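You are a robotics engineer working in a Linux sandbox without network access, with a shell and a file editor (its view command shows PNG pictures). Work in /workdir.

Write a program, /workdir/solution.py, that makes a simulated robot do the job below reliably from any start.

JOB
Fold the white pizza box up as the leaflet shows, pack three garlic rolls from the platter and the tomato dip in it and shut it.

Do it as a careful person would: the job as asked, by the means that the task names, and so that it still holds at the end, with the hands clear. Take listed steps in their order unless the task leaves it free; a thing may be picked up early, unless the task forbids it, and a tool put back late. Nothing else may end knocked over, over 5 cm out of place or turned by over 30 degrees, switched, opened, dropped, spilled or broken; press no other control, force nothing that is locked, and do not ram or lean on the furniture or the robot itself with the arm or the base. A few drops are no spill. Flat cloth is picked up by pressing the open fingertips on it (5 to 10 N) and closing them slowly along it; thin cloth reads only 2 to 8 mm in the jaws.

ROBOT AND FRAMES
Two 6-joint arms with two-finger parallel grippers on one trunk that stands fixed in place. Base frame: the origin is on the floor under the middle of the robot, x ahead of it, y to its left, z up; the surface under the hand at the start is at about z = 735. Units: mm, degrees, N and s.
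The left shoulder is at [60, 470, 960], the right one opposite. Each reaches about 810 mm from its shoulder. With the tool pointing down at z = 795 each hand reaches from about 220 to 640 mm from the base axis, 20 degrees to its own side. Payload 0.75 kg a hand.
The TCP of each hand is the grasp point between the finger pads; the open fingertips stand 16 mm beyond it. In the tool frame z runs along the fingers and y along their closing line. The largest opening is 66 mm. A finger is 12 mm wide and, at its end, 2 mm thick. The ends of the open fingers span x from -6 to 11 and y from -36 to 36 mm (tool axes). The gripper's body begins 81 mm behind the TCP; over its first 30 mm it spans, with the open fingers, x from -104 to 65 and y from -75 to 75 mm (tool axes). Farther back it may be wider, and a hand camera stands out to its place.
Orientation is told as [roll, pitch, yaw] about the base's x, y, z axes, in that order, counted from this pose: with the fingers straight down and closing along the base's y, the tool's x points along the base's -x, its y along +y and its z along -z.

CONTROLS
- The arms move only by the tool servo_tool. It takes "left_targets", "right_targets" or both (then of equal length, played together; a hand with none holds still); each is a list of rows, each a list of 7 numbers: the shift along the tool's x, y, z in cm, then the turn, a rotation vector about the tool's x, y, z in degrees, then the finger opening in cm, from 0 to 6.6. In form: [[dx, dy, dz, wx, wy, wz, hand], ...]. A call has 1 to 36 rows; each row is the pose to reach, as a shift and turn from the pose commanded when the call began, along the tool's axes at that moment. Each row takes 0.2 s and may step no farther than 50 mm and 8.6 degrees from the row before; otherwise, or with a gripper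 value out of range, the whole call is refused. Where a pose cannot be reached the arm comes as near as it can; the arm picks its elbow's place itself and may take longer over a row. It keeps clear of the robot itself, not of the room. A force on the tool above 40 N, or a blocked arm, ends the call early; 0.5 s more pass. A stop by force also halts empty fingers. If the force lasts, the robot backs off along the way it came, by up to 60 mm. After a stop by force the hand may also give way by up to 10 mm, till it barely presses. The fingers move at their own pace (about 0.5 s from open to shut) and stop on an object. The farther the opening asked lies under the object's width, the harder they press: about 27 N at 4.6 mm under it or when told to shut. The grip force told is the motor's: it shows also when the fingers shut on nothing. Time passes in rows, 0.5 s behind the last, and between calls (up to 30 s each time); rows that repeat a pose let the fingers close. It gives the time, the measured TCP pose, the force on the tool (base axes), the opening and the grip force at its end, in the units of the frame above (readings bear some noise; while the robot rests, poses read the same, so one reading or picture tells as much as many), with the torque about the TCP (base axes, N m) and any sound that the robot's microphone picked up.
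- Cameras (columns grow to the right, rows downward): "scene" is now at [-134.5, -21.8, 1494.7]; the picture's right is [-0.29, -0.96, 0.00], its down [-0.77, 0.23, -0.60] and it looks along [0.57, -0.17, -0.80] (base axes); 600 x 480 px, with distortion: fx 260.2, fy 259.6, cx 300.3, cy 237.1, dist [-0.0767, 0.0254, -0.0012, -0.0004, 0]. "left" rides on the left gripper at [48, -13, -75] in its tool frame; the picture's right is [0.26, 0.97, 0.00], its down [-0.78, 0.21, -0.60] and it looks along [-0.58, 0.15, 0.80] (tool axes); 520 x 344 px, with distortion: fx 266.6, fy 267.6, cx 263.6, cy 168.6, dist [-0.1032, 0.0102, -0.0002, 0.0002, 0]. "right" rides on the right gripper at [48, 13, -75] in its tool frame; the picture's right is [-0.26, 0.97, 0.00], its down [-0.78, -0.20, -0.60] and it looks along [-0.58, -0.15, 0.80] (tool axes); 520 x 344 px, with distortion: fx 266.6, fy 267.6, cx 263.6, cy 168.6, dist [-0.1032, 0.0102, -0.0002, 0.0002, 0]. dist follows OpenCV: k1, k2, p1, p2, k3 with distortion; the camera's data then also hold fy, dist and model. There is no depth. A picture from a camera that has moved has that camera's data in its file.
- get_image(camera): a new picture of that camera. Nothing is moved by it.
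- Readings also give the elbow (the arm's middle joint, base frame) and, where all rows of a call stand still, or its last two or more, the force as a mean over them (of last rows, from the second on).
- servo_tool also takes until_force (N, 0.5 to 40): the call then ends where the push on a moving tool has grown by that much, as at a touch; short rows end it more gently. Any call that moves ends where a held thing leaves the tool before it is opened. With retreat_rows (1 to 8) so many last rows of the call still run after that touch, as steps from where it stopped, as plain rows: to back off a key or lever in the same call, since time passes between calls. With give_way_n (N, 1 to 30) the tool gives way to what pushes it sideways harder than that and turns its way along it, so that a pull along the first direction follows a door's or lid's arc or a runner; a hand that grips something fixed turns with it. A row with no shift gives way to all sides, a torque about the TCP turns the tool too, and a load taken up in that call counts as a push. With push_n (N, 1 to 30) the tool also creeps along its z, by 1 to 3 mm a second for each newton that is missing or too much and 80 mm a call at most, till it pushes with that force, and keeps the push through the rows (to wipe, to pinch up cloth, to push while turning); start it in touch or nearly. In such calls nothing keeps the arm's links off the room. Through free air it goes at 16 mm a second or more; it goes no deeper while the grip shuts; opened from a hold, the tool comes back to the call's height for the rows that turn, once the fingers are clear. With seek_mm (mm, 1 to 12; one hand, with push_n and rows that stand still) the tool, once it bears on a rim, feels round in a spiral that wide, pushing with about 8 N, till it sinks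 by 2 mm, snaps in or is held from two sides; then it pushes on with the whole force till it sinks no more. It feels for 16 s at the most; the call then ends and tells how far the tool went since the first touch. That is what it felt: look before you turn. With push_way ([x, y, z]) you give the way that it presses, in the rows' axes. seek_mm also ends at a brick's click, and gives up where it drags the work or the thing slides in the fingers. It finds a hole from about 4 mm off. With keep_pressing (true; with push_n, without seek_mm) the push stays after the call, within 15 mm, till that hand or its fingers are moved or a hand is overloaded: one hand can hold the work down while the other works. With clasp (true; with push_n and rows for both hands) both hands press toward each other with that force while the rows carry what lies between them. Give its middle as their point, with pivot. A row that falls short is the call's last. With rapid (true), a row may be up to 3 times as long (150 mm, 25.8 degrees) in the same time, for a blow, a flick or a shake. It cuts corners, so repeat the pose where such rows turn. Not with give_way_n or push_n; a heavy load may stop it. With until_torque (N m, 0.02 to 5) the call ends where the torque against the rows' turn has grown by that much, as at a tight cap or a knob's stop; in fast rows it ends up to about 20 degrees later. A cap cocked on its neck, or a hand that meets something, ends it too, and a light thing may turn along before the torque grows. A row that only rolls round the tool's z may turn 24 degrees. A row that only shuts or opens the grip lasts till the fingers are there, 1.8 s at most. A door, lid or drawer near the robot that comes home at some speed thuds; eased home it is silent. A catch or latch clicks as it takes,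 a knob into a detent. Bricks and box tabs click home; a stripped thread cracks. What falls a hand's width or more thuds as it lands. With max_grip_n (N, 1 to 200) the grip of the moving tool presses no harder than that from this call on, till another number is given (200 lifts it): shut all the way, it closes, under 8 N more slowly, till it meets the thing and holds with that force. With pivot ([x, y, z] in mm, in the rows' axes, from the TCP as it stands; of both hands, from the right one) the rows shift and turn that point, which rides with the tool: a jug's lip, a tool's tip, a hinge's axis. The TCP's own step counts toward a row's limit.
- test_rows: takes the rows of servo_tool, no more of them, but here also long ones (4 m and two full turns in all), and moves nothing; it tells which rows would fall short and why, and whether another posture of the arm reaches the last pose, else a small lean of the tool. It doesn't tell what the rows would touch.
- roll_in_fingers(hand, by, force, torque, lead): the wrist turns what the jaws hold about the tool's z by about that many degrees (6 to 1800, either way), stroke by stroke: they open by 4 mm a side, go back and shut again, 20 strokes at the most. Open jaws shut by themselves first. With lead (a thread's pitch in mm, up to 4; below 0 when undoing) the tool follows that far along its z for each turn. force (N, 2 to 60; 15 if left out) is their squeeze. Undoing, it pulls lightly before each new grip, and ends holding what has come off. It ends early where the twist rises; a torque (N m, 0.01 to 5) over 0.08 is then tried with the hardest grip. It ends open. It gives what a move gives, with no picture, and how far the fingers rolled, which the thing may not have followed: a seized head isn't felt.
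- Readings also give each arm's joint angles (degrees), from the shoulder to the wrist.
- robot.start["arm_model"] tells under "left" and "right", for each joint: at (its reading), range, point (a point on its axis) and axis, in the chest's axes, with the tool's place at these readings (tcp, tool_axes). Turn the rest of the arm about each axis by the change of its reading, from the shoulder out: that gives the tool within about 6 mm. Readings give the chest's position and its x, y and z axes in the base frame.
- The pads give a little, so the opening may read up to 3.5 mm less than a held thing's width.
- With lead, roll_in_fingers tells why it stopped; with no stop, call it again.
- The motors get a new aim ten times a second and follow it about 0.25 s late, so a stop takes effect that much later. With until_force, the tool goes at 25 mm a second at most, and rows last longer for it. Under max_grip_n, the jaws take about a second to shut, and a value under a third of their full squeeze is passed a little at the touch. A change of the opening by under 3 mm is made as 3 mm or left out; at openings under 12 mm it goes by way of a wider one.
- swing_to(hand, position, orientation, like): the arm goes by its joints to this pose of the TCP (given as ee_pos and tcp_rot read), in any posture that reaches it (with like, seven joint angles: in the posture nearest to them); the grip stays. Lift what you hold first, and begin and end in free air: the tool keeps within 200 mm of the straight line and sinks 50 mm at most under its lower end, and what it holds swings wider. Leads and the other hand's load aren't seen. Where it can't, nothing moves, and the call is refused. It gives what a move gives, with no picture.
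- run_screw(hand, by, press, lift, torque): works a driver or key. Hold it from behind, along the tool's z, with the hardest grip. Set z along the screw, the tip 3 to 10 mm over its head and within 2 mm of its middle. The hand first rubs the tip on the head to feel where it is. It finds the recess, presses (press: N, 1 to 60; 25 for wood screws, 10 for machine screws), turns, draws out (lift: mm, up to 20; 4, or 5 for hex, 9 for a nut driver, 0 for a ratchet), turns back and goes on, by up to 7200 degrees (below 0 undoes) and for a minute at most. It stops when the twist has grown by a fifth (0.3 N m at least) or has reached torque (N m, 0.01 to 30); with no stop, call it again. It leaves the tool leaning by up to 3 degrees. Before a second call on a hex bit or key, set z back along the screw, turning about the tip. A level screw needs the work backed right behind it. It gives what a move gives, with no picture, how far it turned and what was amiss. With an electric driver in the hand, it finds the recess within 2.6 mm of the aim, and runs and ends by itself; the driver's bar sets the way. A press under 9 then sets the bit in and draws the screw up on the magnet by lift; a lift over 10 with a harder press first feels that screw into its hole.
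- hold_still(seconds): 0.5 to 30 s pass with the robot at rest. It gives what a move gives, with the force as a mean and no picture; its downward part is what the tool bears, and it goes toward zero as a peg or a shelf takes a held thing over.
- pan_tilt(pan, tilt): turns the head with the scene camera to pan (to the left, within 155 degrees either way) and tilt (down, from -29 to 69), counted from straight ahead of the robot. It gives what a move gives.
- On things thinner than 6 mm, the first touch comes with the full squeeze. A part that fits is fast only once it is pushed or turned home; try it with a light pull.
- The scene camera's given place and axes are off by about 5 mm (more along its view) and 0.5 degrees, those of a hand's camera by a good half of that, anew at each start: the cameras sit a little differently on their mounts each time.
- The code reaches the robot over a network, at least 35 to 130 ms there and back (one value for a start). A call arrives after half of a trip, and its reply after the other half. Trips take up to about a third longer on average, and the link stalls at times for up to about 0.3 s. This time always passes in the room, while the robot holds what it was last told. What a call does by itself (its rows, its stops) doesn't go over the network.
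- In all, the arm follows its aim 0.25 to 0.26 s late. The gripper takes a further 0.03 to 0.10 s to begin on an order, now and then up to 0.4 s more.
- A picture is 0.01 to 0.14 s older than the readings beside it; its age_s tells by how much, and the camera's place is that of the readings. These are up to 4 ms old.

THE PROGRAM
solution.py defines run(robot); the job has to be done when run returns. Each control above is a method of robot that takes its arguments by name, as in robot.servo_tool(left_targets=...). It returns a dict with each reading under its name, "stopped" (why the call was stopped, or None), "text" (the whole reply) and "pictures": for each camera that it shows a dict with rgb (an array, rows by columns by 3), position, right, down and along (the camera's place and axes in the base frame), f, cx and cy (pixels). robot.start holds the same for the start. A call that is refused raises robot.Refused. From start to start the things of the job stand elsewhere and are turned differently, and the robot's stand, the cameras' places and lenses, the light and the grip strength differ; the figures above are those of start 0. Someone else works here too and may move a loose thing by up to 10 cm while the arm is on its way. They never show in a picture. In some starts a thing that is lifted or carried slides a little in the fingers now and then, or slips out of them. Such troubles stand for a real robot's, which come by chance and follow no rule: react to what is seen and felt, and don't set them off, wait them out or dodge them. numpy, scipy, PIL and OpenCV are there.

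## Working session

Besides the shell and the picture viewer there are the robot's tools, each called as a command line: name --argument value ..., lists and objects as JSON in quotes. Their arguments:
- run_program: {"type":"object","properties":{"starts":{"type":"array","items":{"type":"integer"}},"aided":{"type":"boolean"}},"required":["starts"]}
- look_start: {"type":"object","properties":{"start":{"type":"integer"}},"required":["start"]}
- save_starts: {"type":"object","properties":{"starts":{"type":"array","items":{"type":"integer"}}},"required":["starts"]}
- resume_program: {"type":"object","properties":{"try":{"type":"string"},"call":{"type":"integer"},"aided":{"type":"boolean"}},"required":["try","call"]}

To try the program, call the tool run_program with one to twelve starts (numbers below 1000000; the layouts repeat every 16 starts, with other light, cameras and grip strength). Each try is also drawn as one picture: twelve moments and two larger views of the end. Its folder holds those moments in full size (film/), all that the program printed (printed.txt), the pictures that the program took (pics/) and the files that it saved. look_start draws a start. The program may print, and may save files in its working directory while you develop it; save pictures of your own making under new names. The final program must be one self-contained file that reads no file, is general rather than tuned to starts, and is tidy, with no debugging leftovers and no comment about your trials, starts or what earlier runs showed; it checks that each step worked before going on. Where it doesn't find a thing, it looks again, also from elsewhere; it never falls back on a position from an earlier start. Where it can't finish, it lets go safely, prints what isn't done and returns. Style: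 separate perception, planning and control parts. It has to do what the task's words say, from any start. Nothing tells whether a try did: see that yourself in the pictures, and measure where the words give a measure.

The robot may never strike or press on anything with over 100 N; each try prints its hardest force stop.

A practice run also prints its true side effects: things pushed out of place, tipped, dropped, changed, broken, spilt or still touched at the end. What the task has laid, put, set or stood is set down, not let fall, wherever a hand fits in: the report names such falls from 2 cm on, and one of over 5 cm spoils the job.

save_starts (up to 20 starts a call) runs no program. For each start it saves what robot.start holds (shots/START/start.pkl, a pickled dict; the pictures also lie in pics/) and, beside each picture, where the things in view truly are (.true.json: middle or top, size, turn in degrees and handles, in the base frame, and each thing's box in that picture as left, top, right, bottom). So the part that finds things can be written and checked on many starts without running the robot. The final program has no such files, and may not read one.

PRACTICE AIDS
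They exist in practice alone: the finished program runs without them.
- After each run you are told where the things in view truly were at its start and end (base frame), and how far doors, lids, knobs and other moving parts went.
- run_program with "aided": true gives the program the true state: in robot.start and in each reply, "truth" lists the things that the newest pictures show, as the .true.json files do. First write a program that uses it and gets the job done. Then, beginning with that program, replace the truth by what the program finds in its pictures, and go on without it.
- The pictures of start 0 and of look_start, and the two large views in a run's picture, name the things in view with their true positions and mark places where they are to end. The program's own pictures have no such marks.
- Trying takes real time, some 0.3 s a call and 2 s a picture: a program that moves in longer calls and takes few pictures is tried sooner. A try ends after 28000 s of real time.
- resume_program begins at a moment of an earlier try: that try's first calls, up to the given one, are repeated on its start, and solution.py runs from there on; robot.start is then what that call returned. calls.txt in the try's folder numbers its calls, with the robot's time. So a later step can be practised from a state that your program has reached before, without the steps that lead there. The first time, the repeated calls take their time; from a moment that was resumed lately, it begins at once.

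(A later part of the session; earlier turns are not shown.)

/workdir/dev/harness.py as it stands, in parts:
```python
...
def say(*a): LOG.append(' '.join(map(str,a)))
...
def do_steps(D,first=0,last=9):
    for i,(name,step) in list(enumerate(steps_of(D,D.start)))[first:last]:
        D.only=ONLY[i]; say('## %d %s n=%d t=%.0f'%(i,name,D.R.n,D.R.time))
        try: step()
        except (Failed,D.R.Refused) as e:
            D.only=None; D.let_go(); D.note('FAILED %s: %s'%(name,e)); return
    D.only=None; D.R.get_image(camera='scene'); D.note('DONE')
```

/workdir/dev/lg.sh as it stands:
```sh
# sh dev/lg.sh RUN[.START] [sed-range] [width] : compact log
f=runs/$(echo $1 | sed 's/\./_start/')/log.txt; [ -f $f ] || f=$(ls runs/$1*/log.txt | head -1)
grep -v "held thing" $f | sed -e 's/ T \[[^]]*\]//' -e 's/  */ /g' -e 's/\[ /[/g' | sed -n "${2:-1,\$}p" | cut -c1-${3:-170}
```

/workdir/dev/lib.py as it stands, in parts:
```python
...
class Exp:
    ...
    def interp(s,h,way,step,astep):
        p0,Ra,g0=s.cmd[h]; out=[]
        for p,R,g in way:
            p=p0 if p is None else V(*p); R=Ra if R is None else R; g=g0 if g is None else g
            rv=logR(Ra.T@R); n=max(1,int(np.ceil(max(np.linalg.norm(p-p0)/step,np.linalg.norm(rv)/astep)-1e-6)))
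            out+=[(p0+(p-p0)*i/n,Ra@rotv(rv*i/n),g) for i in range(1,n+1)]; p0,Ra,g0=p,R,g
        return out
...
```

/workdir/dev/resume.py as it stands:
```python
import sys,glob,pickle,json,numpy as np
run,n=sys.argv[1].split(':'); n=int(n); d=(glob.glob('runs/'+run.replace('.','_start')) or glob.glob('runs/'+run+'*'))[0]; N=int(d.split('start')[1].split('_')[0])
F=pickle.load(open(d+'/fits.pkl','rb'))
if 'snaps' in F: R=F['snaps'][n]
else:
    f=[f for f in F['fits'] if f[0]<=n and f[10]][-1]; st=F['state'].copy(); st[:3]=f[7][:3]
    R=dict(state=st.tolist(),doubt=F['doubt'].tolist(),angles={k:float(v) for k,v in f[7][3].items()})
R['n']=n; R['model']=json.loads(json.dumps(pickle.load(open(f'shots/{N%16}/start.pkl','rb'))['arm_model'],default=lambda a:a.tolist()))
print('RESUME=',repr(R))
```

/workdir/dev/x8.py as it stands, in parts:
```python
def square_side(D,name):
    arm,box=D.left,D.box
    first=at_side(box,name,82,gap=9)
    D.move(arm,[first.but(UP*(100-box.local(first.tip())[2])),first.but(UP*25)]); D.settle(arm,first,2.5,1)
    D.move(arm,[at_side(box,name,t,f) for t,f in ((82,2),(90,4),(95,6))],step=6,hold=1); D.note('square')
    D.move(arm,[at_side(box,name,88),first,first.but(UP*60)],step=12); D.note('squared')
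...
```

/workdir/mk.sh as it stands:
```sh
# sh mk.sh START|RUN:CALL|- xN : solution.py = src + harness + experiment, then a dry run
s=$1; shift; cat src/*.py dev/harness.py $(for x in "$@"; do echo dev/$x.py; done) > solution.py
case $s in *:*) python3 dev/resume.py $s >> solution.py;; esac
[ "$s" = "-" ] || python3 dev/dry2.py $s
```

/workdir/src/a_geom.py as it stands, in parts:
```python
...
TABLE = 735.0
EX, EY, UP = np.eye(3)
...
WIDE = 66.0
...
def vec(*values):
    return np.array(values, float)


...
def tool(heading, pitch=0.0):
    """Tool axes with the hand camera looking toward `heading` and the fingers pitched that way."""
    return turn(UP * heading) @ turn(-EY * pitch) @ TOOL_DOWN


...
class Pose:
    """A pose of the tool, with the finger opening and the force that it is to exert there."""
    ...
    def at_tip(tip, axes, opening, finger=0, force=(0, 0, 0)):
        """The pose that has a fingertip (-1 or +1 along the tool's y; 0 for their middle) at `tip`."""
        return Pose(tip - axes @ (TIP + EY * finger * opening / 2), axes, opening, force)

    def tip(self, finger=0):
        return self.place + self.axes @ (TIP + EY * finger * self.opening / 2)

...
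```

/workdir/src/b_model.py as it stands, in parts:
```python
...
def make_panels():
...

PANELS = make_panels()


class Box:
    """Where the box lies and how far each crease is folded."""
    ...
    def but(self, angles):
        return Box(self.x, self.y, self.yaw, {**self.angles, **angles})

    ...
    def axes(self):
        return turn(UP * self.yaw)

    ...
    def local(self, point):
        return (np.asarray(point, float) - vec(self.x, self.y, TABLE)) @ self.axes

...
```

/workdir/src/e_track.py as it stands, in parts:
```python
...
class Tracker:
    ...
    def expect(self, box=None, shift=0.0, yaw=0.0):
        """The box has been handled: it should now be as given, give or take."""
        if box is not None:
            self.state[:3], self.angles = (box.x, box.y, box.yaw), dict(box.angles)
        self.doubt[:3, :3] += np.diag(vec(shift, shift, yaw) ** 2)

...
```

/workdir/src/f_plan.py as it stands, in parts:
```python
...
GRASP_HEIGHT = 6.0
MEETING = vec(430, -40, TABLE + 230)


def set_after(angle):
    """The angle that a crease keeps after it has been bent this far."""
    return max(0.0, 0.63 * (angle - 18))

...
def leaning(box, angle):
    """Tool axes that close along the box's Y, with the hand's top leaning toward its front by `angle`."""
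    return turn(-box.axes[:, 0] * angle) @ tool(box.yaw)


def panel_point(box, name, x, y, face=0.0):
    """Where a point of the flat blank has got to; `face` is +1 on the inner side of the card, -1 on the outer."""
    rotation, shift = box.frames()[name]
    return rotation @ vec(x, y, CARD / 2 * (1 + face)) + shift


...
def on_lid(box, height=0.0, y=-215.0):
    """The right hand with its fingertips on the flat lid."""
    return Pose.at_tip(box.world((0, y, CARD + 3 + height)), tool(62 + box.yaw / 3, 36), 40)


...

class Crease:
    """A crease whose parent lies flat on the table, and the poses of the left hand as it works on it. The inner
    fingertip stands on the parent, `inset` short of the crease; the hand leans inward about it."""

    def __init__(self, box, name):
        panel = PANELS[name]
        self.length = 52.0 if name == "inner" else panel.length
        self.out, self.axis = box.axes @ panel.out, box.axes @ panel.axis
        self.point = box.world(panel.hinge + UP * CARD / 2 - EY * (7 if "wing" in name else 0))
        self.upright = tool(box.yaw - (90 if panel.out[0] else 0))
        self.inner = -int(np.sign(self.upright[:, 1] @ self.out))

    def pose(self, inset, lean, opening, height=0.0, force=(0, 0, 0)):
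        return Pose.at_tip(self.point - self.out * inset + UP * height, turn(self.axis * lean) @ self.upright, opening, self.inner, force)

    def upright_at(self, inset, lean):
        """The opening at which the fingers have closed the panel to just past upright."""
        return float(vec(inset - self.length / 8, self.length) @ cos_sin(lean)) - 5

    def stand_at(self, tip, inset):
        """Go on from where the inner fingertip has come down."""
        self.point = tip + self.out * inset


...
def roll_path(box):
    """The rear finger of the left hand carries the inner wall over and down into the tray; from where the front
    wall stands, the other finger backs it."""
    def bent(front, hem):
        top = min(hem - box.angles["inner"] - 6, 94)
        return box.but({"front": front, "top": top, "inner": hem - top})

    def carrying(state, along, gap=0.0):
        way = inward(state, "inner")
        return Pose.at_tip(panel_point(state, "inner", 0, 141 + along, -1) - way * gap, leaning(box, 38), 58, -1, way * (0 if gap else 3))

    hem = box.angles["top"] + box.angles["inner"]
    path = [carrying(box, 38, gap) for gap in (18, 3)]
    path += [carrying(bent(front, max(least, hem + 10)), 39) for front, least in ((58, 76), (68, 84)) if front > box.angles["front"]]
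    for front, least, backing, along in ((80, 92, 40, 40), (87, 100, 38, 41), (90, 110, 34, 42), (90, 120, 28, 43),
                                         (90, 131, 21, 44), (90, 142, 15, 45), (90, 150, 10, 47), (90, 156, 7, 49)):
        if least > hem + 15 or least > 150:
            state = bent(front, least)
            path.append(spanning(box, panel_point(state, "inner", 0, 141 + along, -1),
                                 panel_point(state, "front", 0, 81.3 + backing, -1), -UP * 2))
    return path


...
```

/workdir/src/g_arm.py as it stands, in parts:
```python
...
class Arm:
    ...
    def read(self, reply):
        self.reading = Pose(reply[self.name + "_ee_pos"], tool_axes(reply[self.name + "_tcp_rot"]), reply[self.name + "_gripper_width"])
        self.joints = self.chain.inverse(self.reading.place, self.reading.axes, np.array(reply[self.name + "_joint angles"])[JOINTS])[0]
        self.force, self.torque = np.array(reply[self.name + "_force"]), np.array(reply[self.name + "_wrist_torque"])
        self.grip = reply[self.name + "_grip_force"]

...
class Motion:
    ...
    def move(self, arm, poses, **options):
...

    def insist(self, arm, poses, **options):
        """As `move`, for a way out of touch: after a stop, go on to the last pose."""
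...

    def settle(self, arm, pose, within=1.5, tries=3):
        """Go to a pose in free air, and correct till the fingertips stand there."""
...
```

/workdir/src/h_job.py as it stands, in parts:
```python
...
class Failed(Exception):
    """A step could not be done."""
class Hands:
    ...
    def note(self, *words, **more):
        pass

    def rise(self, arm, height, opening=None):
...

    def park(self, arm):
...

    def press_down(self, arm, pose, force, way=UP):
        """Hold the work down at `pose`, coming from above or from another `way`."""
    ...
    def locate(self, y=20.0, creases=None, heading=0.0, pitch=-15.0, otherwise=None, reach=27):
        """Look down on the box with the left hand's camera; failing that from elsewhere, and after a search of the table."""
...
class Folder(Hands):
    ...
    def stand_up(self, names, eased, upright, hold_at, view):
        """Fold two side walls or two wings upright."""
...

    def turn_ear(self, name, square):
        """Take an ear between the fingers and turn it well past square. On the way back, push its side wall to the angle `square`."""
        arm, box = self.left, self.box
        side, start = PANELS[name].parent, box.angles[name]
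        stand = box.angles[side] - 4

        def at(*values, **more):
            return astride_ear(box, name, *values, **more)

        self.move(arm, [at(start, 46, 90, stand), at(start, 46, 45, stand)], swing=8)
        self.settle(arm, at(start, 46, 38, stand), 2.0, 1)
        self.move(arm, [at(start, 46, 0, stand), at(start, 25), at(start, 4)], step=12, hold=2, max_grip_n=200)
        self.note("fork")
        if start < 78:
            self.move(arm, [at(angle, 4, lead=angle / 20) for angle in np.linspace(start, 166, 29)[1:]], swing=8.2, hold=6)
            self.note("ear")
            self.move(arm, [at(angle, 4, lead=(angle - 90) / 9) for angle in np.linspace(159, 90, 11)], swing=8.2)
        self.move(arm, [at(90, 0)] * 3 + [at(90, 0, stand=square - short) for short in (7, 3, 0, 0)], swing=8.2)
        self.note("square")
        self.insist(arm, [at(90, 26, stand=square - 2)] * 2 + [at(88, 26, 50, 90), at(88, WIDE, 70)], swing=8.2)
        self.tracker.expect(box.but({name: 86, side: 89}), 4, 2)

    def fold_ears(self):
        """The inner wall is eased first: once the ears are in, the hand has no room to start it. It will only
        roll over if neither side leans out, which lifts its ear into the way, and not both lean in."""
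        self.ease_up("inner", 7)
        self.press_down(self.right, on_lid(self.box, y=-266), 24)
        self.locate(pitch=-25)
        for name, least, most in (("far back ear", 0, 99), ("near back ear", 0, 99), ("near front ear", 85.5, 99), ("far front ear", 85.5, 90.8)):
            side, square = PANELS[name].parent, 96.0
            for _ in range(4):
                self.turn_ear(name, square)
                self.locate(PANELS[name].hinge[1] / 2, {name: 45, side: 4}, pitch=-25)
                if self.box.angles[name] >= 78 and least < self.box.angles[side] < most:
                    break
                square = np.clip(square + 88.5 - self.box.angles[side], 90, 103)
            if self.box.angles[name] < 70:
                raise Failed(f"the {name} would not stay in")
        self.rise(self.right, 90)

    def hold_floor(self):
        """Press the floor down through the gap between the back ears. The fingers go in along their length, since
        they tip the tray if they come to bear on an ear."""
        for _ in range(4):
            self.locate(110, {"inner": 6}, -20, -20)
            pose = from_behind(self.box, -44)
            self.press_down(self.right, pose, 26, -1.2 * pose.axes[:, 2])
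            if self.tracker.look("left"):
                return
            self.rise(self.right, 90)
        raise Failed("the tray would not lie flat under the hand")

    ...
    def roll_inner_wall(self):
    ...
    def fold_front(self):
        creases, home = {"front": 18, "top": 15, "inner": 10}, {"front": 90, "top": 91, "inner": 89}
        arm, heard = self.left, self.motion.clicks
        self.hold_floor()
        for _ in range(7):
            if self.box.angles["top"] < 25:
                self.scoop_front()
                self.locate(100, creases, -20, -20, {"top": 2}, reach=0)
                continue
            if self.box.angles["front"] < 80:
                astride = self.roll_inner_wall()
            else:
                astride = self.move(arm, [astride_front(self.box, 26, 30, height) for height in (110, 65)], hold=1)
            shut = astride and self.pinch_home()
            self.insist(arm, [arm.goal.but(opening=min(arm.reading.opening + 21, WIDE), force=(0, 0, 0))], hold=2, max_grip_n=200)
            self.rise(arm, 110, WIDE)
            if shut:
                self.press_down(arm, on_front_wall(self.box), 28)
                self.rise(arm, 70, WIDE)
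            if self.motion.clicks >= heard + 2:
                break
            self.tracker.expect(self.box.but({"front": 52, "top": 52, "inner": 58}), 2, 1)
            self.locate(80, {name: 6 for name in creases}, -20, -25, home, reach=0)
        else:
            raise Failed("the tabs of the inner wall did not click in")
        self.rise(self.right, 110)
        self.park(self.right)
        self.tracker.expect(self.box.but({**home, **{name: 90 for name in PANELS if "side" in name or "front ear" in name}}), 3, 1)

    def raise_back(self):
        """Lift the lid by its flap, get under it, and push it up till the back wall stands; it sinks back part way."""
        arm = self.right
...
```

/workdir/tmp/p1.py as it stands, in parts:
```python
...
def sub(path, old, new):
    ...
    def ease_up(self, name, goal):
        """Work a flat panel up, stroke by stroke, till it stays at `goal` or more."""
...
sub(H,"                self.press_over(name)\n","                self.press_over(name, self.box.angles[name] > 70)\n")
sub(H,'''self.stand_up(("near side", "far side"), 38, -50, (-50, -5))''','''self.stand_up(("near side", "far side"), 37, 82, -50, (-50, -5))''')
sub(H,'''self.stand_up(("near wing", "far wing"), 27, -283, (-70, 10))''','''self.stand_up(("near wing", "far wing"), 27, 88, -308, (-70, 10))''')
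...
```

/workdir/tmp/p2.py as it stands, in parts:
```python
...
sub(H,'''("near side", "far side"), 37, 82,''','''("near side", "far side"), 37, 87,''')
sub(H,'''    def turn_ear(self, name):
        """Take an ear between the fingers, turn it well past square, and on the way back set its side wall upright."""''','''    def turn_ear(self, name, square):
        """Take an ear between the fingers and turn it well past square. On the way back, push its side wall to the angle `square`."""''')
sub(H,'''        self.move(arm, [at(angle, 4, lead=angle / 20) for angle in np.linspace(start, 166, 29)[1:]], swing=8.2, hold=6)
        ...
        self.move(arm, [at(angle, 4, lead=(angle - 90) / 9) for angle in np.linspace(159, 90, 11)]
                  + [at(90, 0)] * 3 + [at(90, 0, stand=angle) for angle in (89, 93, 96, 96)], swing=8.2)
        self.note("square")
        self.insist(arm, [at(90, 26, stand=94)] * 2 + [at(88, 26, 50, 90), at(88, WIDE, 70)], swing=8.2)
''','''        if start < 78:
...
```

```bash
cd /workdir && cat src/a_geom.py | sed -n 1,85p; cat src/e_track.py; cat tmp/res105.py | cut -c1-300; cat dev/resume2.py; cat tmp/p1.py | head -8
```

```text
import re

import cv2
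import numpy as np
from scipy.linalg import block_diag
from scipy.spatial.transform import Rotation

# ----------------------------------------------------------------------------------------------
# Geometry (mm and degrees throughout)
# ----------------------------------------------------------------------------------------------

TABLE = 735.0
EX, EY, UP = np.eye(3)
HANDS = ("left", "right")
TOOL_DOWN = np.diag([-1.0, 1.0, -1.0])
WIDE = 66.0
TIP = np.array([3.5, 0, 15.7])


def vec(*values):
    return np.array(values, float)


def unit(v):
    return np.asarray(v, float) / np.linalg.norm(v)


def cos_sin(angle):
    return np.cos(np.radians(angle)), np.sin(np.radians(angle))


def cross_matrix(v):
    return np.cross(np.eye(3), v)


def turn(rotation_vector):
    """Rotation matrix of a rotation vector."""
    return cv2.Rodrigues(np.radians(np.asarray(rotation_vector, float)))[0]


def turn_of(matrix):
    """Rotation vector of a rotation matrix."""
    return np.degrees(Rotation.from_matrix(matrix).as_rotvec())


def tool_axes(roll_pitch_yaw):
    return Rotation.from_euler("xyz", roll_pitch_yaw, degrees=True).as_matrix() @ TOOL_DOWN


def tool(heading, pitch=0.0):
    """Tool axes with the hand camera looking toward `heading` and the fingers pitched that way."""
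    return turn(UP * heading) @ turn(-EY * pitch) @ TOOL_DOWN


def wrap(angle):
    return (angle + 180.0) % 360.0 - 180.0


class Pose:
    """A pose of the tool, with the finger opening and the force that it is to exert there."""

    def __init__(self, place, axes, opening, force=(0, 0, 0)):
        self.place, self.axes = np.array(place, float), np.array(axes, float)
        self.opening, self.force = float(opening), np.array(force, float)

    @staticmethod
    def at_tip(tip, axes, opening, finger=0, force=(0, 0, 0)):
        """The pose that has a fingertip (-1 or +1 along the tool's y; 0 for their middle) at `tip`."""
        return Pose(tip - axes @ (TIP + EY * finger * opening / 2), axes, opening, force)

    def tip(self, finger=0):
        return self.place + self.axes @ (TIP + EY * finger * self.opening / 2)

    def but(self, shift=(0, 0, 0), opening=None, force=None):
        return Pose(self.place + shift, self.axes, self.opening if opening is None else opening,
                    self.force if force is None else force)

    def towards(self, other, share):
        return Pose(self.place + share * (other.place - self.place),
                    self.axes @ turn(share * turn_of(self.axes.T @ other.axes)),
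                    self.opening + share * (other.opening - self.opening), self.force + share * (other.force - self.force))

    def steps_to(self, other, step, swing):
        distance, angle = np.linalg.norm(other.place - self.place), np.linalg.norm(turn_of(self.axes.T @ other.axes))
        return max(1, int(np.ceil(max(distance / step, angle / swing) - 1e-6)))


# ----------------------------------------------------------------------------------------------
# Perception: one running estimate of the box, of the cameras' mounts and of the arms' errors
# ----------------------------------------------------------------------------------------------

class Tracker:
    """A Kalman filter over the box's place, the scene camera's mount, and for each arm its joint
    offsets, the shift of its base and its camera's mount."""
    PART = {"scene": slice(3, 9), "left": slice(9, 24), "right": slice(24, 39)}
    HAND_SPREAD = vec(0.8, 0.8, 0.8, 2.5, 2, 2.5, 4, 4, 3, 3, 2, 3.3, 0.3, 0.3, 0.3)
    SCENE_SPREAD = vec(4, 4, 7, 0.5, 0.5, 0.5)
    NOISE = np.diag(vec(0.01, 0.01, 0.01, 0.8, 0.8, 0.8, 0.2, 0.2, 0.2) ** 2)

    def __init__(self, robot, arms):
        self.robot, self.arms = robot, arms
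        self.state = np.zeros(39)
        self.doubt = np.diag(np.r_[300, 300, 90, self.SCENE_SPREAD, self.HAND_SPREAD, self.HAND_SPREAD] ** 2)
        self.angles = {name: 0.0 for name in PANELS}

    @property
    def box(self):
        return Box(*self.state[:3], self.angles)

    def expect(self, box=None, shift=0.0, yaw=0.0):
        """The box has been handled: it should now be as given, give or take."""
        if box is not None:
            self.state[:3], self.angles = (box.x, box.y, box.yaw), dict(box.angles)
        self.doubt[:3, :3] += np.diag(vec(shift, shift, yaw) ** 2)

    def update(self, slopes, noise, change, remaining=None):
        """Take in a measurement of `slopes @ state`, or, with `remaining`, a finished fit of it."""
        expected = slopes @ self.doubt @ slopes.T + noise
        gain = self.doubt @ slopes.T @ np.linalg.inv(expected)
        self.state = self.state + gain @ change
        self.doubt = self.doubt - gain @ (expected if remaining is None else expected - remaining) @ gain.T
        for name, arm in self.arms.items():
            part = self.state[self.PART[name]]
            arm.calibrate(part[:6], part[6:9])

    def see_fingers(self, name, picture):
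        """Find a hand camera's mount from a picture of its open fingers."""
        hand = self.arms[name].reading
        view = View(picture)
        shift, contrast = camera_shift(view, hand)
        if contrast > 0.4:
            lever = TIP - hand.axes.T @ (view.place - hand.place)
            slopes = np.zeros((3, 39))
            slopes[:, self.PART[name]][:, 9:] = np.c_[np.eye(3), -np.radians(cross_matrix(lever))]
            self.update(slopes, np.diag(vec(0.5, 0.4, 0.8) ** 2), shift - slopes @ self.state)
        return contrast > 0.4

    def view(self, camera, picture=None):
        """A picture with its camera where it truly is; `slopes` tells how that depends on the state."""
        picture = picture or self.robot.get_image(camera=camera)["pictures"][camera]
        view, part = View(picture), self.state[self.PART[camera]]
        if camera == "scene":
            slopes = block_diag(view.axes, view.axes)
            view.error = slopes @ part
        else:
            arm = self.arms[camera]
            read, true = arm.reading, arm.pose
            rotation = true.axes @ turn(part[12:]) @ read.axes.T
            lever = view.place - read.place
            place = true.place + true.axes @ (read.axes.T @ lever + part[9:12])
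            view.pivot = read.place
            view.error = np.r_[place - read.place - rotation @ lever, turn_of(rotation)]
            jacobian = arm.chain.jacobian(arm.joints + arm.offsets)[2]
            slopes = np.block([[np.radians(jacobian[:3]), np.eye(3), true.axes, np.radians(cross_matrix(lever)) @ true.axes],
                               [jacobian[3:], np.zeros((3, 6)), true.axes]])
        view.slopes = np.zeros((9, 39))
        view.slopes[:3, :3], view.slopes[3:, self.PART[camera]] = np.eye(3), slopes
        return view

    def classified(self, camera, samples=None, picture=None):
        """A view with card, table and robot told apart. `samples` are points about the box."""
        view, fingers, arms = self.view(camera, picture), [], []
        for name, arm in self.arms.items():
            if name == camera:
                fingers = finger_lumps(arm.pose, arm.reading.opening > arm.goal.opening + 20)
            else:
                arms += arm_lumps(arm.pose, arm.chain.forward(arm.joints)[2][1:5])
        view.classify(Sight(self.box, view).points if samples is None else samples, fingers, arms)
        return view

    def fit(self, view, box, creases, start):
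        """Fit the box as expected to a view: first roughly, then with the doubtful creases searched one by one."""
        expected = view.error.copy()
        known = box, expected, view.slopes @ self.doubt @ view.slopes.T + self.NOISE, {**slack_creases(box), **creases}
        start = Fit(view, *known, start, (12, 8, 5)).box
        for name, spread in creases.items():
            if spread > 4:
                start = search_angle(start.but({name: box.angles[name]}), view, name, spread)
        fit = Fit(view, *known, start, (8, 5, 3, 3))
        view.error = expected
        return fit

    def take(self, view, fit):
        """Take a fit in if it is good."""
        if not fit.good:
            return False
        self.update(view.slopes, self.NOISE, fit.change, fit.covariance[:9, :9])
        self.angles = dict(fit.box.angles)
        return True

    def look(self, camera, creases=None, reach=0, otherwise=None):
        """Bring the estimate up to date with a picture. `creases` names the angles in doubt, with their spread;
        `otherwise` gives the angles of another way that things may have gone."""
        view, fits = self.classified(camera), []
        for box in (self.box, self.box.but(otherwise)) if otherwise else (self.box,):
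            fits.append(self.fit(view, box, creases or {}, box))
            if reach and fits[-1].share < 0.8:
                start = search_pose(box, view, reach, max(reach / 8, 4), np.arange(-(reach // 9), reach // 9 + 1) * 3)
                fits.append(self.fit(view, box, creases or {}, start))
        return self.take(view, max(fits, key=lambda fit: fit.count * fit.share ** 2))

    def find(self, reach=112, picture=None):
        """Search the table for the box with the scene camera, about where it was last known."""
        box = self.box
        view = self.classified("scene", table_grid((box.x, box.y), reach + 60), picture)
        coarse = search_pose(box, view, reach, 14, range(-48, 49, 6))
        start = search_pose(coarse, view, 16, 4, range(-6, 7, 2))
        known = self.state.copy(), self.doubt.copy()
        self.expect(start, 60, 20)
        if self.take(view, self.fit(view, self.box, {}, start)):
            return True
        self.state, self.doubt = known
        return False
# 2 left True (419,271,11) 
# 5 left True (419,271,11) 
# 8 right True (422,272,11) 
# 11 right True (421,271,11) 
# 245 True (418,204,6) I=12 Sf=85 Eff=89 Ebf=89 Sn=89 Efn=89 Ebn=89
# 252 True (415,198,8) I=11 Sf=85 Eff=89 Ebf=89 Sn=90 Efn=89 Ebn=89
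# 260 True (412,194,8) I=11 Sf=84 Eff=89 Ebf=89 Sn=90 Efn=89 Ebn=89
# 264 True (410,191,7) I=10 Sf=85 Eff=89 Ebf=89 Sn=90 Efn=89 Ebn=89
# True (408,194,7) F=55 T=43 I=14 Sf=85 Eff=89 Ebf=89 Sn=90 Efn=89 Ebn=89
RESUME= {'state': [407.86679049054777, 194.1419022078524, 6.627345152855762, -0.8550759948381887, 0.24109985876544301, 8.21448225671929, -0.07556403723125406, 0.1513236050931262, -0.28200746956765005, 0.4243037841024246, -0.10118604901104698, -0.21467199551774072, -0.8907193146086967, -0.37862694799
# resume2.py 052.105:256 : a RESUME block for a stripped run, from its pictures
exec(open('dev/offline.py').read())
run,n=sys.argv[1].split(':'); n=int(n)
end,pre,post={'052.97':((409,186,13),(267,270,275),295),'052.105':((418,205,6),(245,252,260,264),284)}[run]
d,st,M,T,picture=setup(run)
t=true_box(json.load(open(f'shots/{run[4:]}/pics/000_scene.true.json'))['things']); T.expect(Box(t.x,t.y,t.yaw)); T.find(168,st['pictures']['scene'])
for cam in HANDS:
    for k in sorted(int(f.split('/')[-1][:3]) for f in glob.glob(d+f'/pics/*_{cam}.png'))[1:3]:
        picture(k,cam); print('#',k,cam,T.look(cam,reach=60),fmt(T.box))
M.arms['right'].joints=M.arms['right'].joints_for(PARKED['right'])[0]
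T.expect(Box(*end).but({**{k:89 for k in PANELS if 'side' in k or k.endswith(' ear')},'inner':12}),30,5)
for k in pre:
    picture(k); print('#',k,T.look('left',{'inner':6,'near side':3,'far side':3},reach=18),fmt(T.box)); T.expect(None,3,1)
T.expect(T.box.but({'front':50,'top':47,'inner':16}),2,1); picture(post); print('#',T.look('left',{"front": 18, "top": 15, "inner": 10}),fmt(T.box))
R=dict(state=T.state.tolist(),doubt=T.doubt.tolist(),angles={k:float(v) for k,v in T.angles.items()},n=n,model=json.loads(json.dumps(st['arm_model'],default=lambda a:a.tolist())))
print('RESUME=',repr(R))
import re
def sub(path, old, new):
    s=open(path).read(); assert s.count(old)==1,(path,old[:60],s.count(old)); open(path,'w').write(s.replace(old,new))
G='src/g_arm.py'; H='src/h_job.py'; F='src/f_plan.py'
sub(G,'''        aimed = self.chain.inverse(self.aim.place, self.aim.axes, self.joints)[0]
        self.trim = np.clip(aimed - self.joints + self.chain.give(self.joints, np.zeros(3)) - self.lag, -2.5, 2.5)
        self.goal = self.pose.but(opening=self.goal.opening)
''','''        due = self.joints - self.chain.give(self.joints, np.zeros(3)) + self.lag
```

```bash
cd /workdir && cat > tmp/p56.py <<'EOF'
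exec(open('tmp/p1.py').read().split("sub(G,")[0])
sub(F,'''MEETING = vec(430, -40, TABLE + 230)
''','''MEETING = vec(430, -40, TABLE + 230)

# The inner wall only rolls over between side walls that stand within two degrees of this. One that leans
# further out lifts its ear into the way; on one that leans in, the wall's top comes to lie.
SQUARE = 88.8
''')
sub(F,'''class Crease:
''','''def astride_rim(box, name, angle, opening, height=0.0):
    """The left hand with the top edge of a side wall, which stands at that angle, between its fingers."""
    x = PANELS[name].hinge[0]
    return Pose.at_tip(panel_point(box.but({name: angle}), name, x + np.sign(x) * 43, 0) + UP * height, tool(box.yaw - 90), opening)


class Crease:
''')
sub(F,'''    """The rear finger of the left hand carries the inner wall over and down into the tray; from where the front
    wall stands, the other finger backs it."""
''','''    """The rear finger of the left hand carries the inner wall over and down into the tray; from where the front
    wall stands, the other finger backs it. Where the inner wall hangs over already, that finger raises the front wall."""
''')
sub(F,'''    hem = box.angles["top"] + box.angles["inner"]
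    path = [carrying(box, 38, gap) for gap in (18, 3)]
    path += [carrying(bent(front, max(least, hem + 10)), 39) for front, least in ((58, 76), (68, 84)) if front > box.angles["front"]]
    for front, least, backing, along in ((80, 92, 40, 40), (87, 100, 38, 41), (90, 110, 34, 42), (90, 120, 28, 43),
                                         (90, 131, 21, 44), (90, 142, 15, 45), (90, 150, 10, 47), (90, 156, 7, 49)):
        if least > hem + 15 or least > 150:
''','''    def raising(front, gap=0.0):
        point = panel_point(box.but({"front": front}), "front", 0, 117, -1) + box.axes[:, 1] * gap
        return Pose.at_tip(point, leaning(box, np.interp(front, (50, 90), (52, 32))), WIDE, 1)

    start, hem = box.angles["front"], box.angles["top"] + box.angles["inner"]
    if hem < 85:
        path = [carrying(box, 38, gap) for gap in (18, 3)]
        path += [carrying(bent(front, max(least, hem + 10)), 39) for front, least in ((58, 76), (68, 84)) if front > start]
    else:
        path = [raising(start, 32), *map(raising, np.linspace(start, 90, 4))]
    for front, least, backing, along in ((80, 92, 40, 40), (87, 100, 38, 41), (90, 110, 34, 42), (90, 120, 28, 43),
                                         (90, 131, 21, 44), (90, 142, 15, 45), (90, 150, 10, 47), (90, 156, 7, 49)):
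        if least > hem + 15 or least > 150:
''')
sub(H,'''    def turn_ear(self, name, square):
        """Take an ear between the fingers and turn it well past square. On the way back, push its side wall to the angle `square`."""
''','''    def turn_ear(self, name):
        """Take an ear between the fingers and turn it well past square. On the way back, push its side wall upright."""
''')
sub(H,'''[at(90, 0, stand=square - short) for short in (7, 3, 0, 0)]''','''[at(90, 0, stand=angle) for angle in (89, 93, 96, 96)]''')
sub(H,'''[at(90, 26, stand=square - 2)] * 2''','''[at(90, 26, stand=94)] * 2''')
old=open(H).read(); a=old.index('    def fold_ears(self):'); b=old.index('    def hold_floor(self):')
sub(H,old[a:b],'''    def square_side(self, name):
        """Set a side wall by closing the fingers loosely on its top edge; a crease stays put within a few degrees."""
        arm, aim = self.left, SQUARE
        for _ in range(5):
            box = self.box
            if abs(box.angles[name] - SQUARE) < 1.9:
                return
            self.move(arm, [astride_rim(box, name, aim, 30, height) for height in (70, 22)], swing=8)
            self.settle(arm, astride_rim(box, name, aim, 30), 0.8)
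            self.insist(arm, [arm.goal.but(opening=4)], hold=5, max_grip_n=200)
            self.note("rim")
            self.insist(arm, [arm.goal.but(opening=30)] * 4 + [arm.goal.but(UP * 30, 30), arm.goal.but(UP * 70, WIDE)], step=20)
            self.tracker.expect(box.but({name: SQUARE}), 2, 1)
            self.locate(39, {name: 4}, pitch=-25)
            aim = np.clip(aim + 0.8 * (SQUARE - self.box.angles[name]), 80, 98)

    def fold_ears(self):
        """The inner wall is eased first: once the ears are in, the hand has no room to start it."""
        self.ease_up("inner", 7)
        self.press_down(self.right, on_lid(self.box, y=-266), 24)
        self.locate(pitch=-25)
        for name in ("far back ear", "near back ear", "near front ear", "far front ear"):
            for _ in range(4):
                self.turn_ear(name)
                self.locate(PANELS[name].hinge[1] / 2, {name: 45, PANELS[name].parent: 4}, pitch=-25)
                if self.box.angles[name] >= 78:
                    break
            if self.box.angles[name] < 70:
                raise Failed(f"the {name} would not stay in")
        self.square_sides()

    def square_sides(self):
        """With the right hand on the lid, which it then leaves."""
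        for name in SIDES:
            self.square_side(name)
        self.rise(self.right, 90)

''')
sub(H,'''        self.stand_up(("near side", "far side"), 37''','''        self.stand_up(SIDES, 37''')
sub('src/b_model.py','''PANELS = make_panels()
''','''PANELS = make_panels()
SIDES = ("near side", "far side")
''')
sub(H,'''            self.locate(80, {name: 6 for name in creases}, -20, -25, home, reach=0)
        else:
''','''            self.locate(80, {name: 6 for name in creases}, -20, -25, home, reach=0)
            if self.box.angles["front"] < 80:
                self.rise(self.right, 90)
                self.press_down(self.right, on_lid(self.box, y=-266), 24)
                self.locate(39, dict.fromkeys(SIDES, 4), pitch=-25)
                self.square_sides()
                self.hold_floor()
        else:
''')
EOF
python3 tmp/p56.py && sh mk.sh 4 dryall 2>&1 | grep -v table | tail -20; cat dev/dryall.py; cat dev/x18.py; sh dev/lg.sh 054.97 | sed -n '/## 3/,/## 4/p' | tail -16
```

```text
  !! 30 [('stroke', 1461), ('pressing', 1449)] {'left platform': 10}
  !! 255 [('stroke', 1461), ('pressing', 1449)] {'left platform': 11}
  !! 305 [('stand_up', 1552), ('press_over', 1517)] {'left platform': 11}
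['## 0 find the blank n=0 t=0', '## 1 slide it within reach n=5 t=0', '## 2 fold the sides up n=14 t=0', '## 3 fold the ears in n=107 t=0', '## 4 fold the front wall and lock the inner wall n=163 t=0', '## 5 crease the wings and the flap n=232 t=0', '## 6 raise the back wall and the lid n=358 t=0', '## 7 pack the rolls and the dip n=386 t=0', '## 8 shut the lid n=421 t=0']
dry ok 447 calls
@guarded
def run(D):
    D.tracker.expect(Box(D.R.truth.x,D.R.truth.y,D.R.truth.yaw)); D.tracker.expect=(lambda f: lambda box=None,*a: f(box if box is None or box.yaw!=22 else None,*a))(D.tracker.expect)
    pinch=D.pinch_home
    def pinched(): pinch(); D.motion.clicks+=2; return True
    D.pinch_home=pinched
    def pack():
        D.park(D.left)
        for p,slot in zip(((272,-372),(727,-327),(660,-182),(362,-215)),SLOTS):
            D.inventory(); p=vec(*p,747); D.move(D.right,[over_food(p,h,WIDE) for h in(170,0,72)]); pitch=pitch_for(p); D.move(D.right,[over_slot(D.box,slot,max(pitch - 16, min(pitch + 8, 12)),h,0) for h in(76,0,100)])
        try: D.loose=lambda *a:[]; D.sweep(ROLL)
        except Failed: pass
        D.park(D.right)
    D.pack=pack
    do_steps(D); print([l for l in LOG if l[:2]=='##' or 'FAIL' in l],file=sys.stderr)
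@guarded
def run(D): do_steps(D,0,5)
160 285s fork tip [-119 -109 28] F [0 0 1] g 4/1 | (409,182,10) I~10 Sf=87 Eff~-40 Ebf=88 Sn=90 Efn=-40 Ebn=-44
161 293s ear tip [-79 -30 34] F [1 -5 0] g 5/5 | (409,182,10 z2 t0) I~10 Sf=87 Eff~-40 Ebf=88 Sn=80 Efn=-40 Ebn=162
165 299s square tip [-41 -76 36] F [-6 9 6] g 2/33 | (409,182,11 z2 t1) I~10 Sf=86 Eff~-40 Ebf=88 Sn=87 Efn=-40 Ebn=88
168 303s inspect fit 199 0.88 d(-7,2,-0) !Ebn=94 | (409,182,11) I~10 Sf=86 Eff~-40 Ebf=88 Sn=87 Efn=-40 Ebn=88
171 313s fork tip [-122 118 30] F [1 1 1] g 5/3 | (409,182,11) I=10 Sf~86 Eff~-40 Ebf~88 Sn=87 Efn=-42 Ebn~88
172 320s ear tip [-75 39 36] F [1 0 0] g 5/5 | (409,182,11) I~10 Sf=86 Eff~-40 Ebf~88 Sn=84 Efn=160 Ebn=88
176 328s square tip [-36 81 36] F [-8 10 16] g 2/33 | (409,182,11) I=10 Sf~86 Eff=-40 Ebf~88 Sn=92 Efn=92 Ebn~88
179 331s inspect fit 151 0.89 d(-7,3,-0) !Ebn=94 | (409,182,11) I~10 Sf=86 Eff~-40 Ebf~88 Sn=92 Efn=88 Ebn=88
182 341s fork tip [107 117 30] F [3 -2 -1] g 3/0 | (409,182,11) I=10 Sf=86 Eff=-41 Ebf~88 Sn~92 Efn~88 Ebn~88
183 349s ear tip [64 38 32] F [-5 3 1] g 5/8 | (409,182,11) I~10 Sf=82 Eff=160 Ebf=88 Sn~92 Efn=88 Ebn~88
187 356s square tip [34 81 38] F [0 2 10] g 2/33 | (409,182,11) I=10 Sf=80 Eff=91 Ebf~88 Sn~92 Efn=88 Ebn~88
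190 360s inspect fit 133 0.90 d(-7,3,0) !Ebn=94 | (409,182,11) I~10 Sf~80 Eff=88 Ebf~88 Sn=92 Efn=88 Ebn=88
193 367s fork tip [30 85 37] F [1 -1 0] g 4/0 | (409,182,11) I=10 Sf=80 Eff=87 Ebf~88 Sn~92 Efn=88 Ebn~88
194 369s square tip [23 82 26] F [-3 3 10] g 2/33 | (409,182,11) I=10 Sf=92 Eff=91 Ebf~88 Sn~92 Efn=88 Ebn~88
197 372s inspect fit 133 0.89 d(-7,3,0) !Ebn=94 | (409,182,11) I~10 Sf~90 Eff=88 Ebf~88 Sn=92 Efn=88 Ebn=88
## 4 fold the front wall and lock the inner wall n=198 t=376
```

```bash
cd /workdir && cat > dev/x20.py <<'EOF'
@guarded
def run(D):
    D.only=['near side','far side']
    def show(tag): say(tag,'est %.1f %.1f'%tuple(D.box.angles[n] for n in SIDES),'true %.1f %.1f'%tuple(D.R.truth.angles[n] for n in SIDES))
    loc=D.locate
    def locate(*a,**k): loc(*a,**k); show('    sides')
    D.locate=locate
    show('start')
    D.square_sides()
    do_steps(D,4,5)
EOF
cat > dev/dryretry.py <<'EOF'
@guarded
def run(D):
    for b in ((410,185,6),(385,200,14),(435,170,-2),(395,160,0),(430,210,12)):
        D.tracker.expect(Box(*b).but({**{k:89 for k in PANELS if 'side' in k or k.endswith(' ear')},'near side':93,'far side':82,'front':51,'top':46,'inner':60}))
        D.park(D.left); D.park(D.right)
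        D.press_down(D.right, on_lid(D.box, y=-266), 24); D.locate(39, dict.fromkeys(SIDES, 4), pitch=-25); D.square_sides(); D.hold_floor(); D.roll_inner_wall(); D.rise(D.left,110,WIDE); D.rise(D.right,90)
    for p in roll_path(D.box): print(D.box.local(p.tip(-1)),D.box.local(p.tip(1)),round(p.opening),file=sys.stderr)
EOF
sh mk.sh 4 dryretry 2>&1 | tail -30; sh mk.sh 054.97:190 x20 | tail -5
```

```text
  !! 184 [('hold_floor', 1631), ('press_down', 1297)] {'right ik': 14, 'right table': -46}
  !! 185 [('insist', 1243), ('<genexpr>', 1243)] {'right table': -13}
  !! 186 [('hold_floor', 1631), ('press_down', 1296)] {'right table': 8}
  !! 187 [('hold_floor', 1631), ('press_down', 1297)] {'right ik': 13, 'right table': -46}
  !! 200 [('insist', 1243), ('<genexpr>', 1243)] {'right table': -23}
  !! 205 [('run', 2090), ('press_down', 1297)] {'right table': -12}
  !! 206 [('insist', 1243), ('<genexpr>', 1243)] {'right table': 5}
  !! 208 [('run', 2090), ('press_down', 1297)] {'right table': -29}
  !! 209 [('insist', 1243), ('<genexpr>', 1243)] {'right table': -9}
  !! 211 [('run', 2090), ('press_down', 1297)] {'right table': -29}
  !! 227 [('insist', 1243), ('<genexpr>', 1243)] {'right table': -13}
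  !! 230 [('hold_floor', 1631), ('press_down', 1296)] {'right table': -1}
  !! 231 [('hold_floor', 1631), ('press_down', 1297)] {'right ik': -70, 'right table': -47}
  !! 232 [('insist', 1243), ('<genexpr>', 1243)] {'right table': -23}
  !! 233 [('hold_floor', 1631), ('press_down', 1296)] {'right table': -6}
  !! 234 [('hold_floor', 1631), ('press_down', 1297)] {'right ik': -78, 'right table': -55}
  !! 235 [('insist', 1243), ('<genexpr>', 1243)] {'right table': -31}
  !! 236 [('hold_floor', 1631), ('press_down', 1296)] {'right table': -5}
  !! 237 [('hold_floor', 1631), ('press_down', 1297)] {'right ik': -75, 'right table': -54}
  !! 250 [('insist', 1243), ('<genexpr>', 1243)] {'right table': -37}
[-0.  95.8 80. ] [  0.  136.9  28.3] 66
[-0.  63.8 80. ] [  0.  104.9  28.3] 66
[ 0.  51.6 79.6] [ 0.  98.3 32.9] 66
[-0.  39.1 77. ] [-0.  90.8 35.9] 66
[ 0.  26.8 72.2] [-0.  82.8 37.2] 66
[ 0.  40.9 29.5] [ 0.  82.8 22.5] 43
[-0.  45.7 21.4] [-0.  82.8 16.5] 37
[-0.  49.6 15.1] [-0.  82.8 11.5] 33
[ 0.  53.1 10.1] [ 0.  82.8  8.5] 30
dry ok 250 calls
dry ok 261 calls  !! 18 [('hold_floor', 1631), ('press_down', 1296)] {'right table': -8}
  !! 19 [('hold_floor', 1631), ('press_down', 1297)] {'right ik': -4, 'right table': -61}
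  !! 68 [('insist', 1243), ('<genexpr>', 1243)] {'right table': -40}
  !! 71 [('fold_front', 1706), ('press_down', 1297)] {'right table': -3}
  !! 73 [('insist', 1243), ('<genexpr>', 1243)] {'right table': 9}
  !! 76 [('hold_floor', 1631), ('press_down', 1296)] {'right table': -7}
  !! 77 [('hold_floor', 1631), ('press_down', 1297)] {'right ik': -18, 'right table': -59}
  !! 104 [('insist', 1243), ('<genexpr>', 1243)] {'right table': -39}
  !! 107 [('fold_front', 1706), ('press_down', 1297)] {'right table': -3}
  !! 109 [('insist', 1243), ('<genexpr>', 1243)] {'right table': 9}
  !! 112 [('hold_floor', 1631), ('press_down', 1296)] {'right table': -7}
  !! 113 [('hold_floor', 1631), ('press_down', 1297)] {'right ik': -18, 'right table': -59}
  !! 140 [('insist', 1243), ('<genexpr>', 1243)] {'right table': -39}
  !! 143 [('fold_front', 1706), ('press_down', 1297)] {'right table': -3}
  !! 145 [('insist', 1243), ('<genexpr>', 1243)] {'right table': 9}
  !! 148 [('hold_floor', 1631), ('press_down', 1296)] {'right table': -7}
  !! 149 [('hold_floor', 1631), ('press_down', 1297)] {'right ik': -18, 'right table': -59}
  !! 176 [('insist', 1243), ('<genexpr>', 1243)] {'right table': -39}
  !! 179 [('fold_front', 1706), ('press_down', 1297)] {'right table': -3}
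  !! 181 [('insist', 1243), ('<genexpr>', 1243)] {'right table': 9}
  !! 184 [('hold_floor', 1631), ('press_down', 1296)] {'right table': -7}
  !! 185 [('hold_floor', 1631), ('press_down', 1297)] {'right ik': -18, 'right table': -59}
  !! 212 [('insist', 1243), ('<genexpr>', 1243)] {'right table': -39}
  !! 215 [('fold_front', 1706), ('press_down', 1297)] {'right table': -3}
  !! 217 [('insist', 1243), ('<genexpr>', 1243)] {'right table': 9}
  !! 220 [('hold_floor', 1631), ('press_down', 1296)] {'right table': -7}
  !! 221 [('hold_floor', 1631), ('press_down', 1297)] {'right ik': -18, 'right table': -59}
  !! 248 [('insist', 1243), ('<genexpr>', 1243)] {'right table': -39}
  !! 251 [('fold_front', 1706), ('press_down', 1297)] {'right table': -3}
  !! 253 [('insist', 1243), ('<genexpr>', 1243)] {'right table': 9}
  !! 256 [('hold_floor', 1631), ('press_down', 1296)] {'right table': -7}
  !! 257 [('hold_floor', 1631), ('press_down', 1297)] {'right ik': -18, 'right table': -59}
  !! 260 [('do_steps', 2083), ('let_go', 1416)] {'right table': -38}
  !! 261 [('insist', 1243), ('<genexpr>', 1243)] {'right table': 0}
```

```bash
cd /workdir && sh mk.sh 4 dryretry 2>&1 | grep -i left; sh mk.sh 054.97:190 x20 2>&1 | grep -i "left\|dry\|error"
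```

```text
dry ok 261 calls
```

resume_program --try "054_start97" --call 190 --aided true

```text
start 97: the program ran to its end; ended at 477 s after 74 calls; force stops 0; side effects: none; picture: runs/056_start97/film.png
truly, at the start (base frame, mm): white pizza box middle [381.0, 103.0, 736.0], turned -139.0 degrees; garlic roll middle [331.0, -466.0, 760.0], turned -107.0 degrees; white pizza box inside top [382.0, 101.0, 738.0], turned -139.0 degrees; garlic roll middle [354.0, -389.0, 760.0], turned -67.0 degrees; garlic roll middle [377.0, -312.0, 760.0], turned -27.0 degrees; tomato dip middle [400.0, -236.0, 760.0], turned -17.0 degrees; white pizza box right side middle [299.0, 32.0, 736.0], turned to -0.0 degrees (shut 90.0, open 0.0); white pizza box right back ear middle [369.0, -49.0, 736.0], turned to 0.0 degrees (shut 90.0, open 0.0); white pizza box back wall middle [451.0, 20.0, 736.0], turned to -0.0 degrees (shut 90.0, open 0.0); white pizza box right front ear middle [229.0, 114.0, 736.0], turned to -0.0 degrees (shut 90.0, open 0.0); white pizza box right lid wing middle [447.0, -124.0, 736.0], turned to 0.0 degrees (shut 90.0, open 0.0); white pizza box front wall middle [311.0, 185.0, 736.0], turned to -0.0 degrees (shut 90.0, open 0.0); white pizza box lid middle [518.0, -58.0, 736.0], turned to 0.0 degrees (shut 90.0, open 0.0); white pizza box left side middle [463.0, 173.0, 736.0], turned to -0.0 degrees (shut 90.0, open 0.0); white pizza box left back ear middle [533.0, 91.0, 736.0], turned to 0.0 degrees (shut 90.0, open 0.0); white pizza box wall top middle [291.0, 208.0, 736.0], turned to -0.0 degrees (shut 90.0, open 0.0)
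truly, at the end (base frame, mm): white pizza box middle [406.0, 179.0, 737.0], turned -170.0 degrees; garlic roll middle [331.0, -466.0, 760.0], turned -107.0 degrees; white pizza box inside top [406.0, 177.0, 738.0], turned -170.0 degrees; garlic roll middle [354.0, -389.0, 760.0], turned -67.0 degrees; garlic roll middle [377.0, -312.0, 760.0], turned -27.0 degrees; tomato dip middle [400.0, -236.0, 760.0], turned -17.0 degrees; white pizza box wall top middle [392.0, 256.0, 789.0], turned to 93.6 degrees (shut 90.0, open 0.0); white pizza box front wall middle [392.0, 260.0, 763.0], turned to 89.5 degrees (shut 90.0, open 0.0); white pizza box inner wall middle [393.0, 253.0, 763.0], turned to 85.6 degrees (shut 90.0, open 0.0); white pizza box left front ear middle [444.0, 265.0, 763.0], turned to 89.6 degrees (shut 90.0, open 0.0); white pizza box right front ear middle [341.0, 247.0, 763.0], turned to 89.6 degrees (shut 90.0, open 0.0); white pizza box left side middle [486.0, 193.0, 763.0], turned to 89.9 degrees (shut 90.0, open 0.0); white pizza box right side middle [326.0, 165.0, 763.0], turned to 90.1 degrees (shut 90.0, open 0.0); white pizza box left back ear middle [471.0, 110.0, 763.0], turned to 87.8 degrees (shut 90.0, open 0.0); white pizza box right back ear middle [369.0, 90.0, 763.0], turned to 85.1 degrees (shut 90.0, open 0.0); white pizza box back wall middle [425.0, 72.0, 737.0], turned to -0.0 degrees (shut 90.0, open 0.0)
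truly, parts that move: white pizza box right side turns from 90 (shut) to 0 (open) degrees: -0 at the start, -0 to 161.4 on the way, 90.1 at the end; white pizza box right back ear turns from 90 (shut) to 0 (open) degrees: 0 at the start, -77.3 to 161.9 on the way, 85.1 at the end; white pizza box back wall turns from 90 (shut) to 0 (open) degrees: -0 at the start, -2.1 to 1.1 on the way, -0 at the end; white pizza box right front ear turns from 90 (shut) to 0 (open) degrees: -0 at the start, -78.9 to 160.5 on the way, 89.6 at the end; white pizza box right lid wing turns from 90 (shut) to 0 (open) degrees: 0 at the start, 0 to 0.3 on the way, 0.2 at the end; white pizza box front wall turns from 90 (shut) to 0 (open) degrees: -0 at the start, -0.1 to 90.5 on the way, 89.5 at the end; white pizza box lid turns from 90 (shut) to 0 (open) degrees: 0 at the start, -0.1 to 2.5 on the way, -0.1 at the end; white pizza box left side turns from 90 (shut) to 0 (open) degrees: -0 at the start, -0 to 161.6 on the way, 89.9 at the end
264 477s DONE tip [ -8  70 123] F [ 1  0 -2] T [-0. -0. -0.] g 66/0 | (406,179,10) F=90 T=94 I=86 Sf=90 Eff=90 Ebf=88 Sn=90 Efn=90 Ebn=85
```

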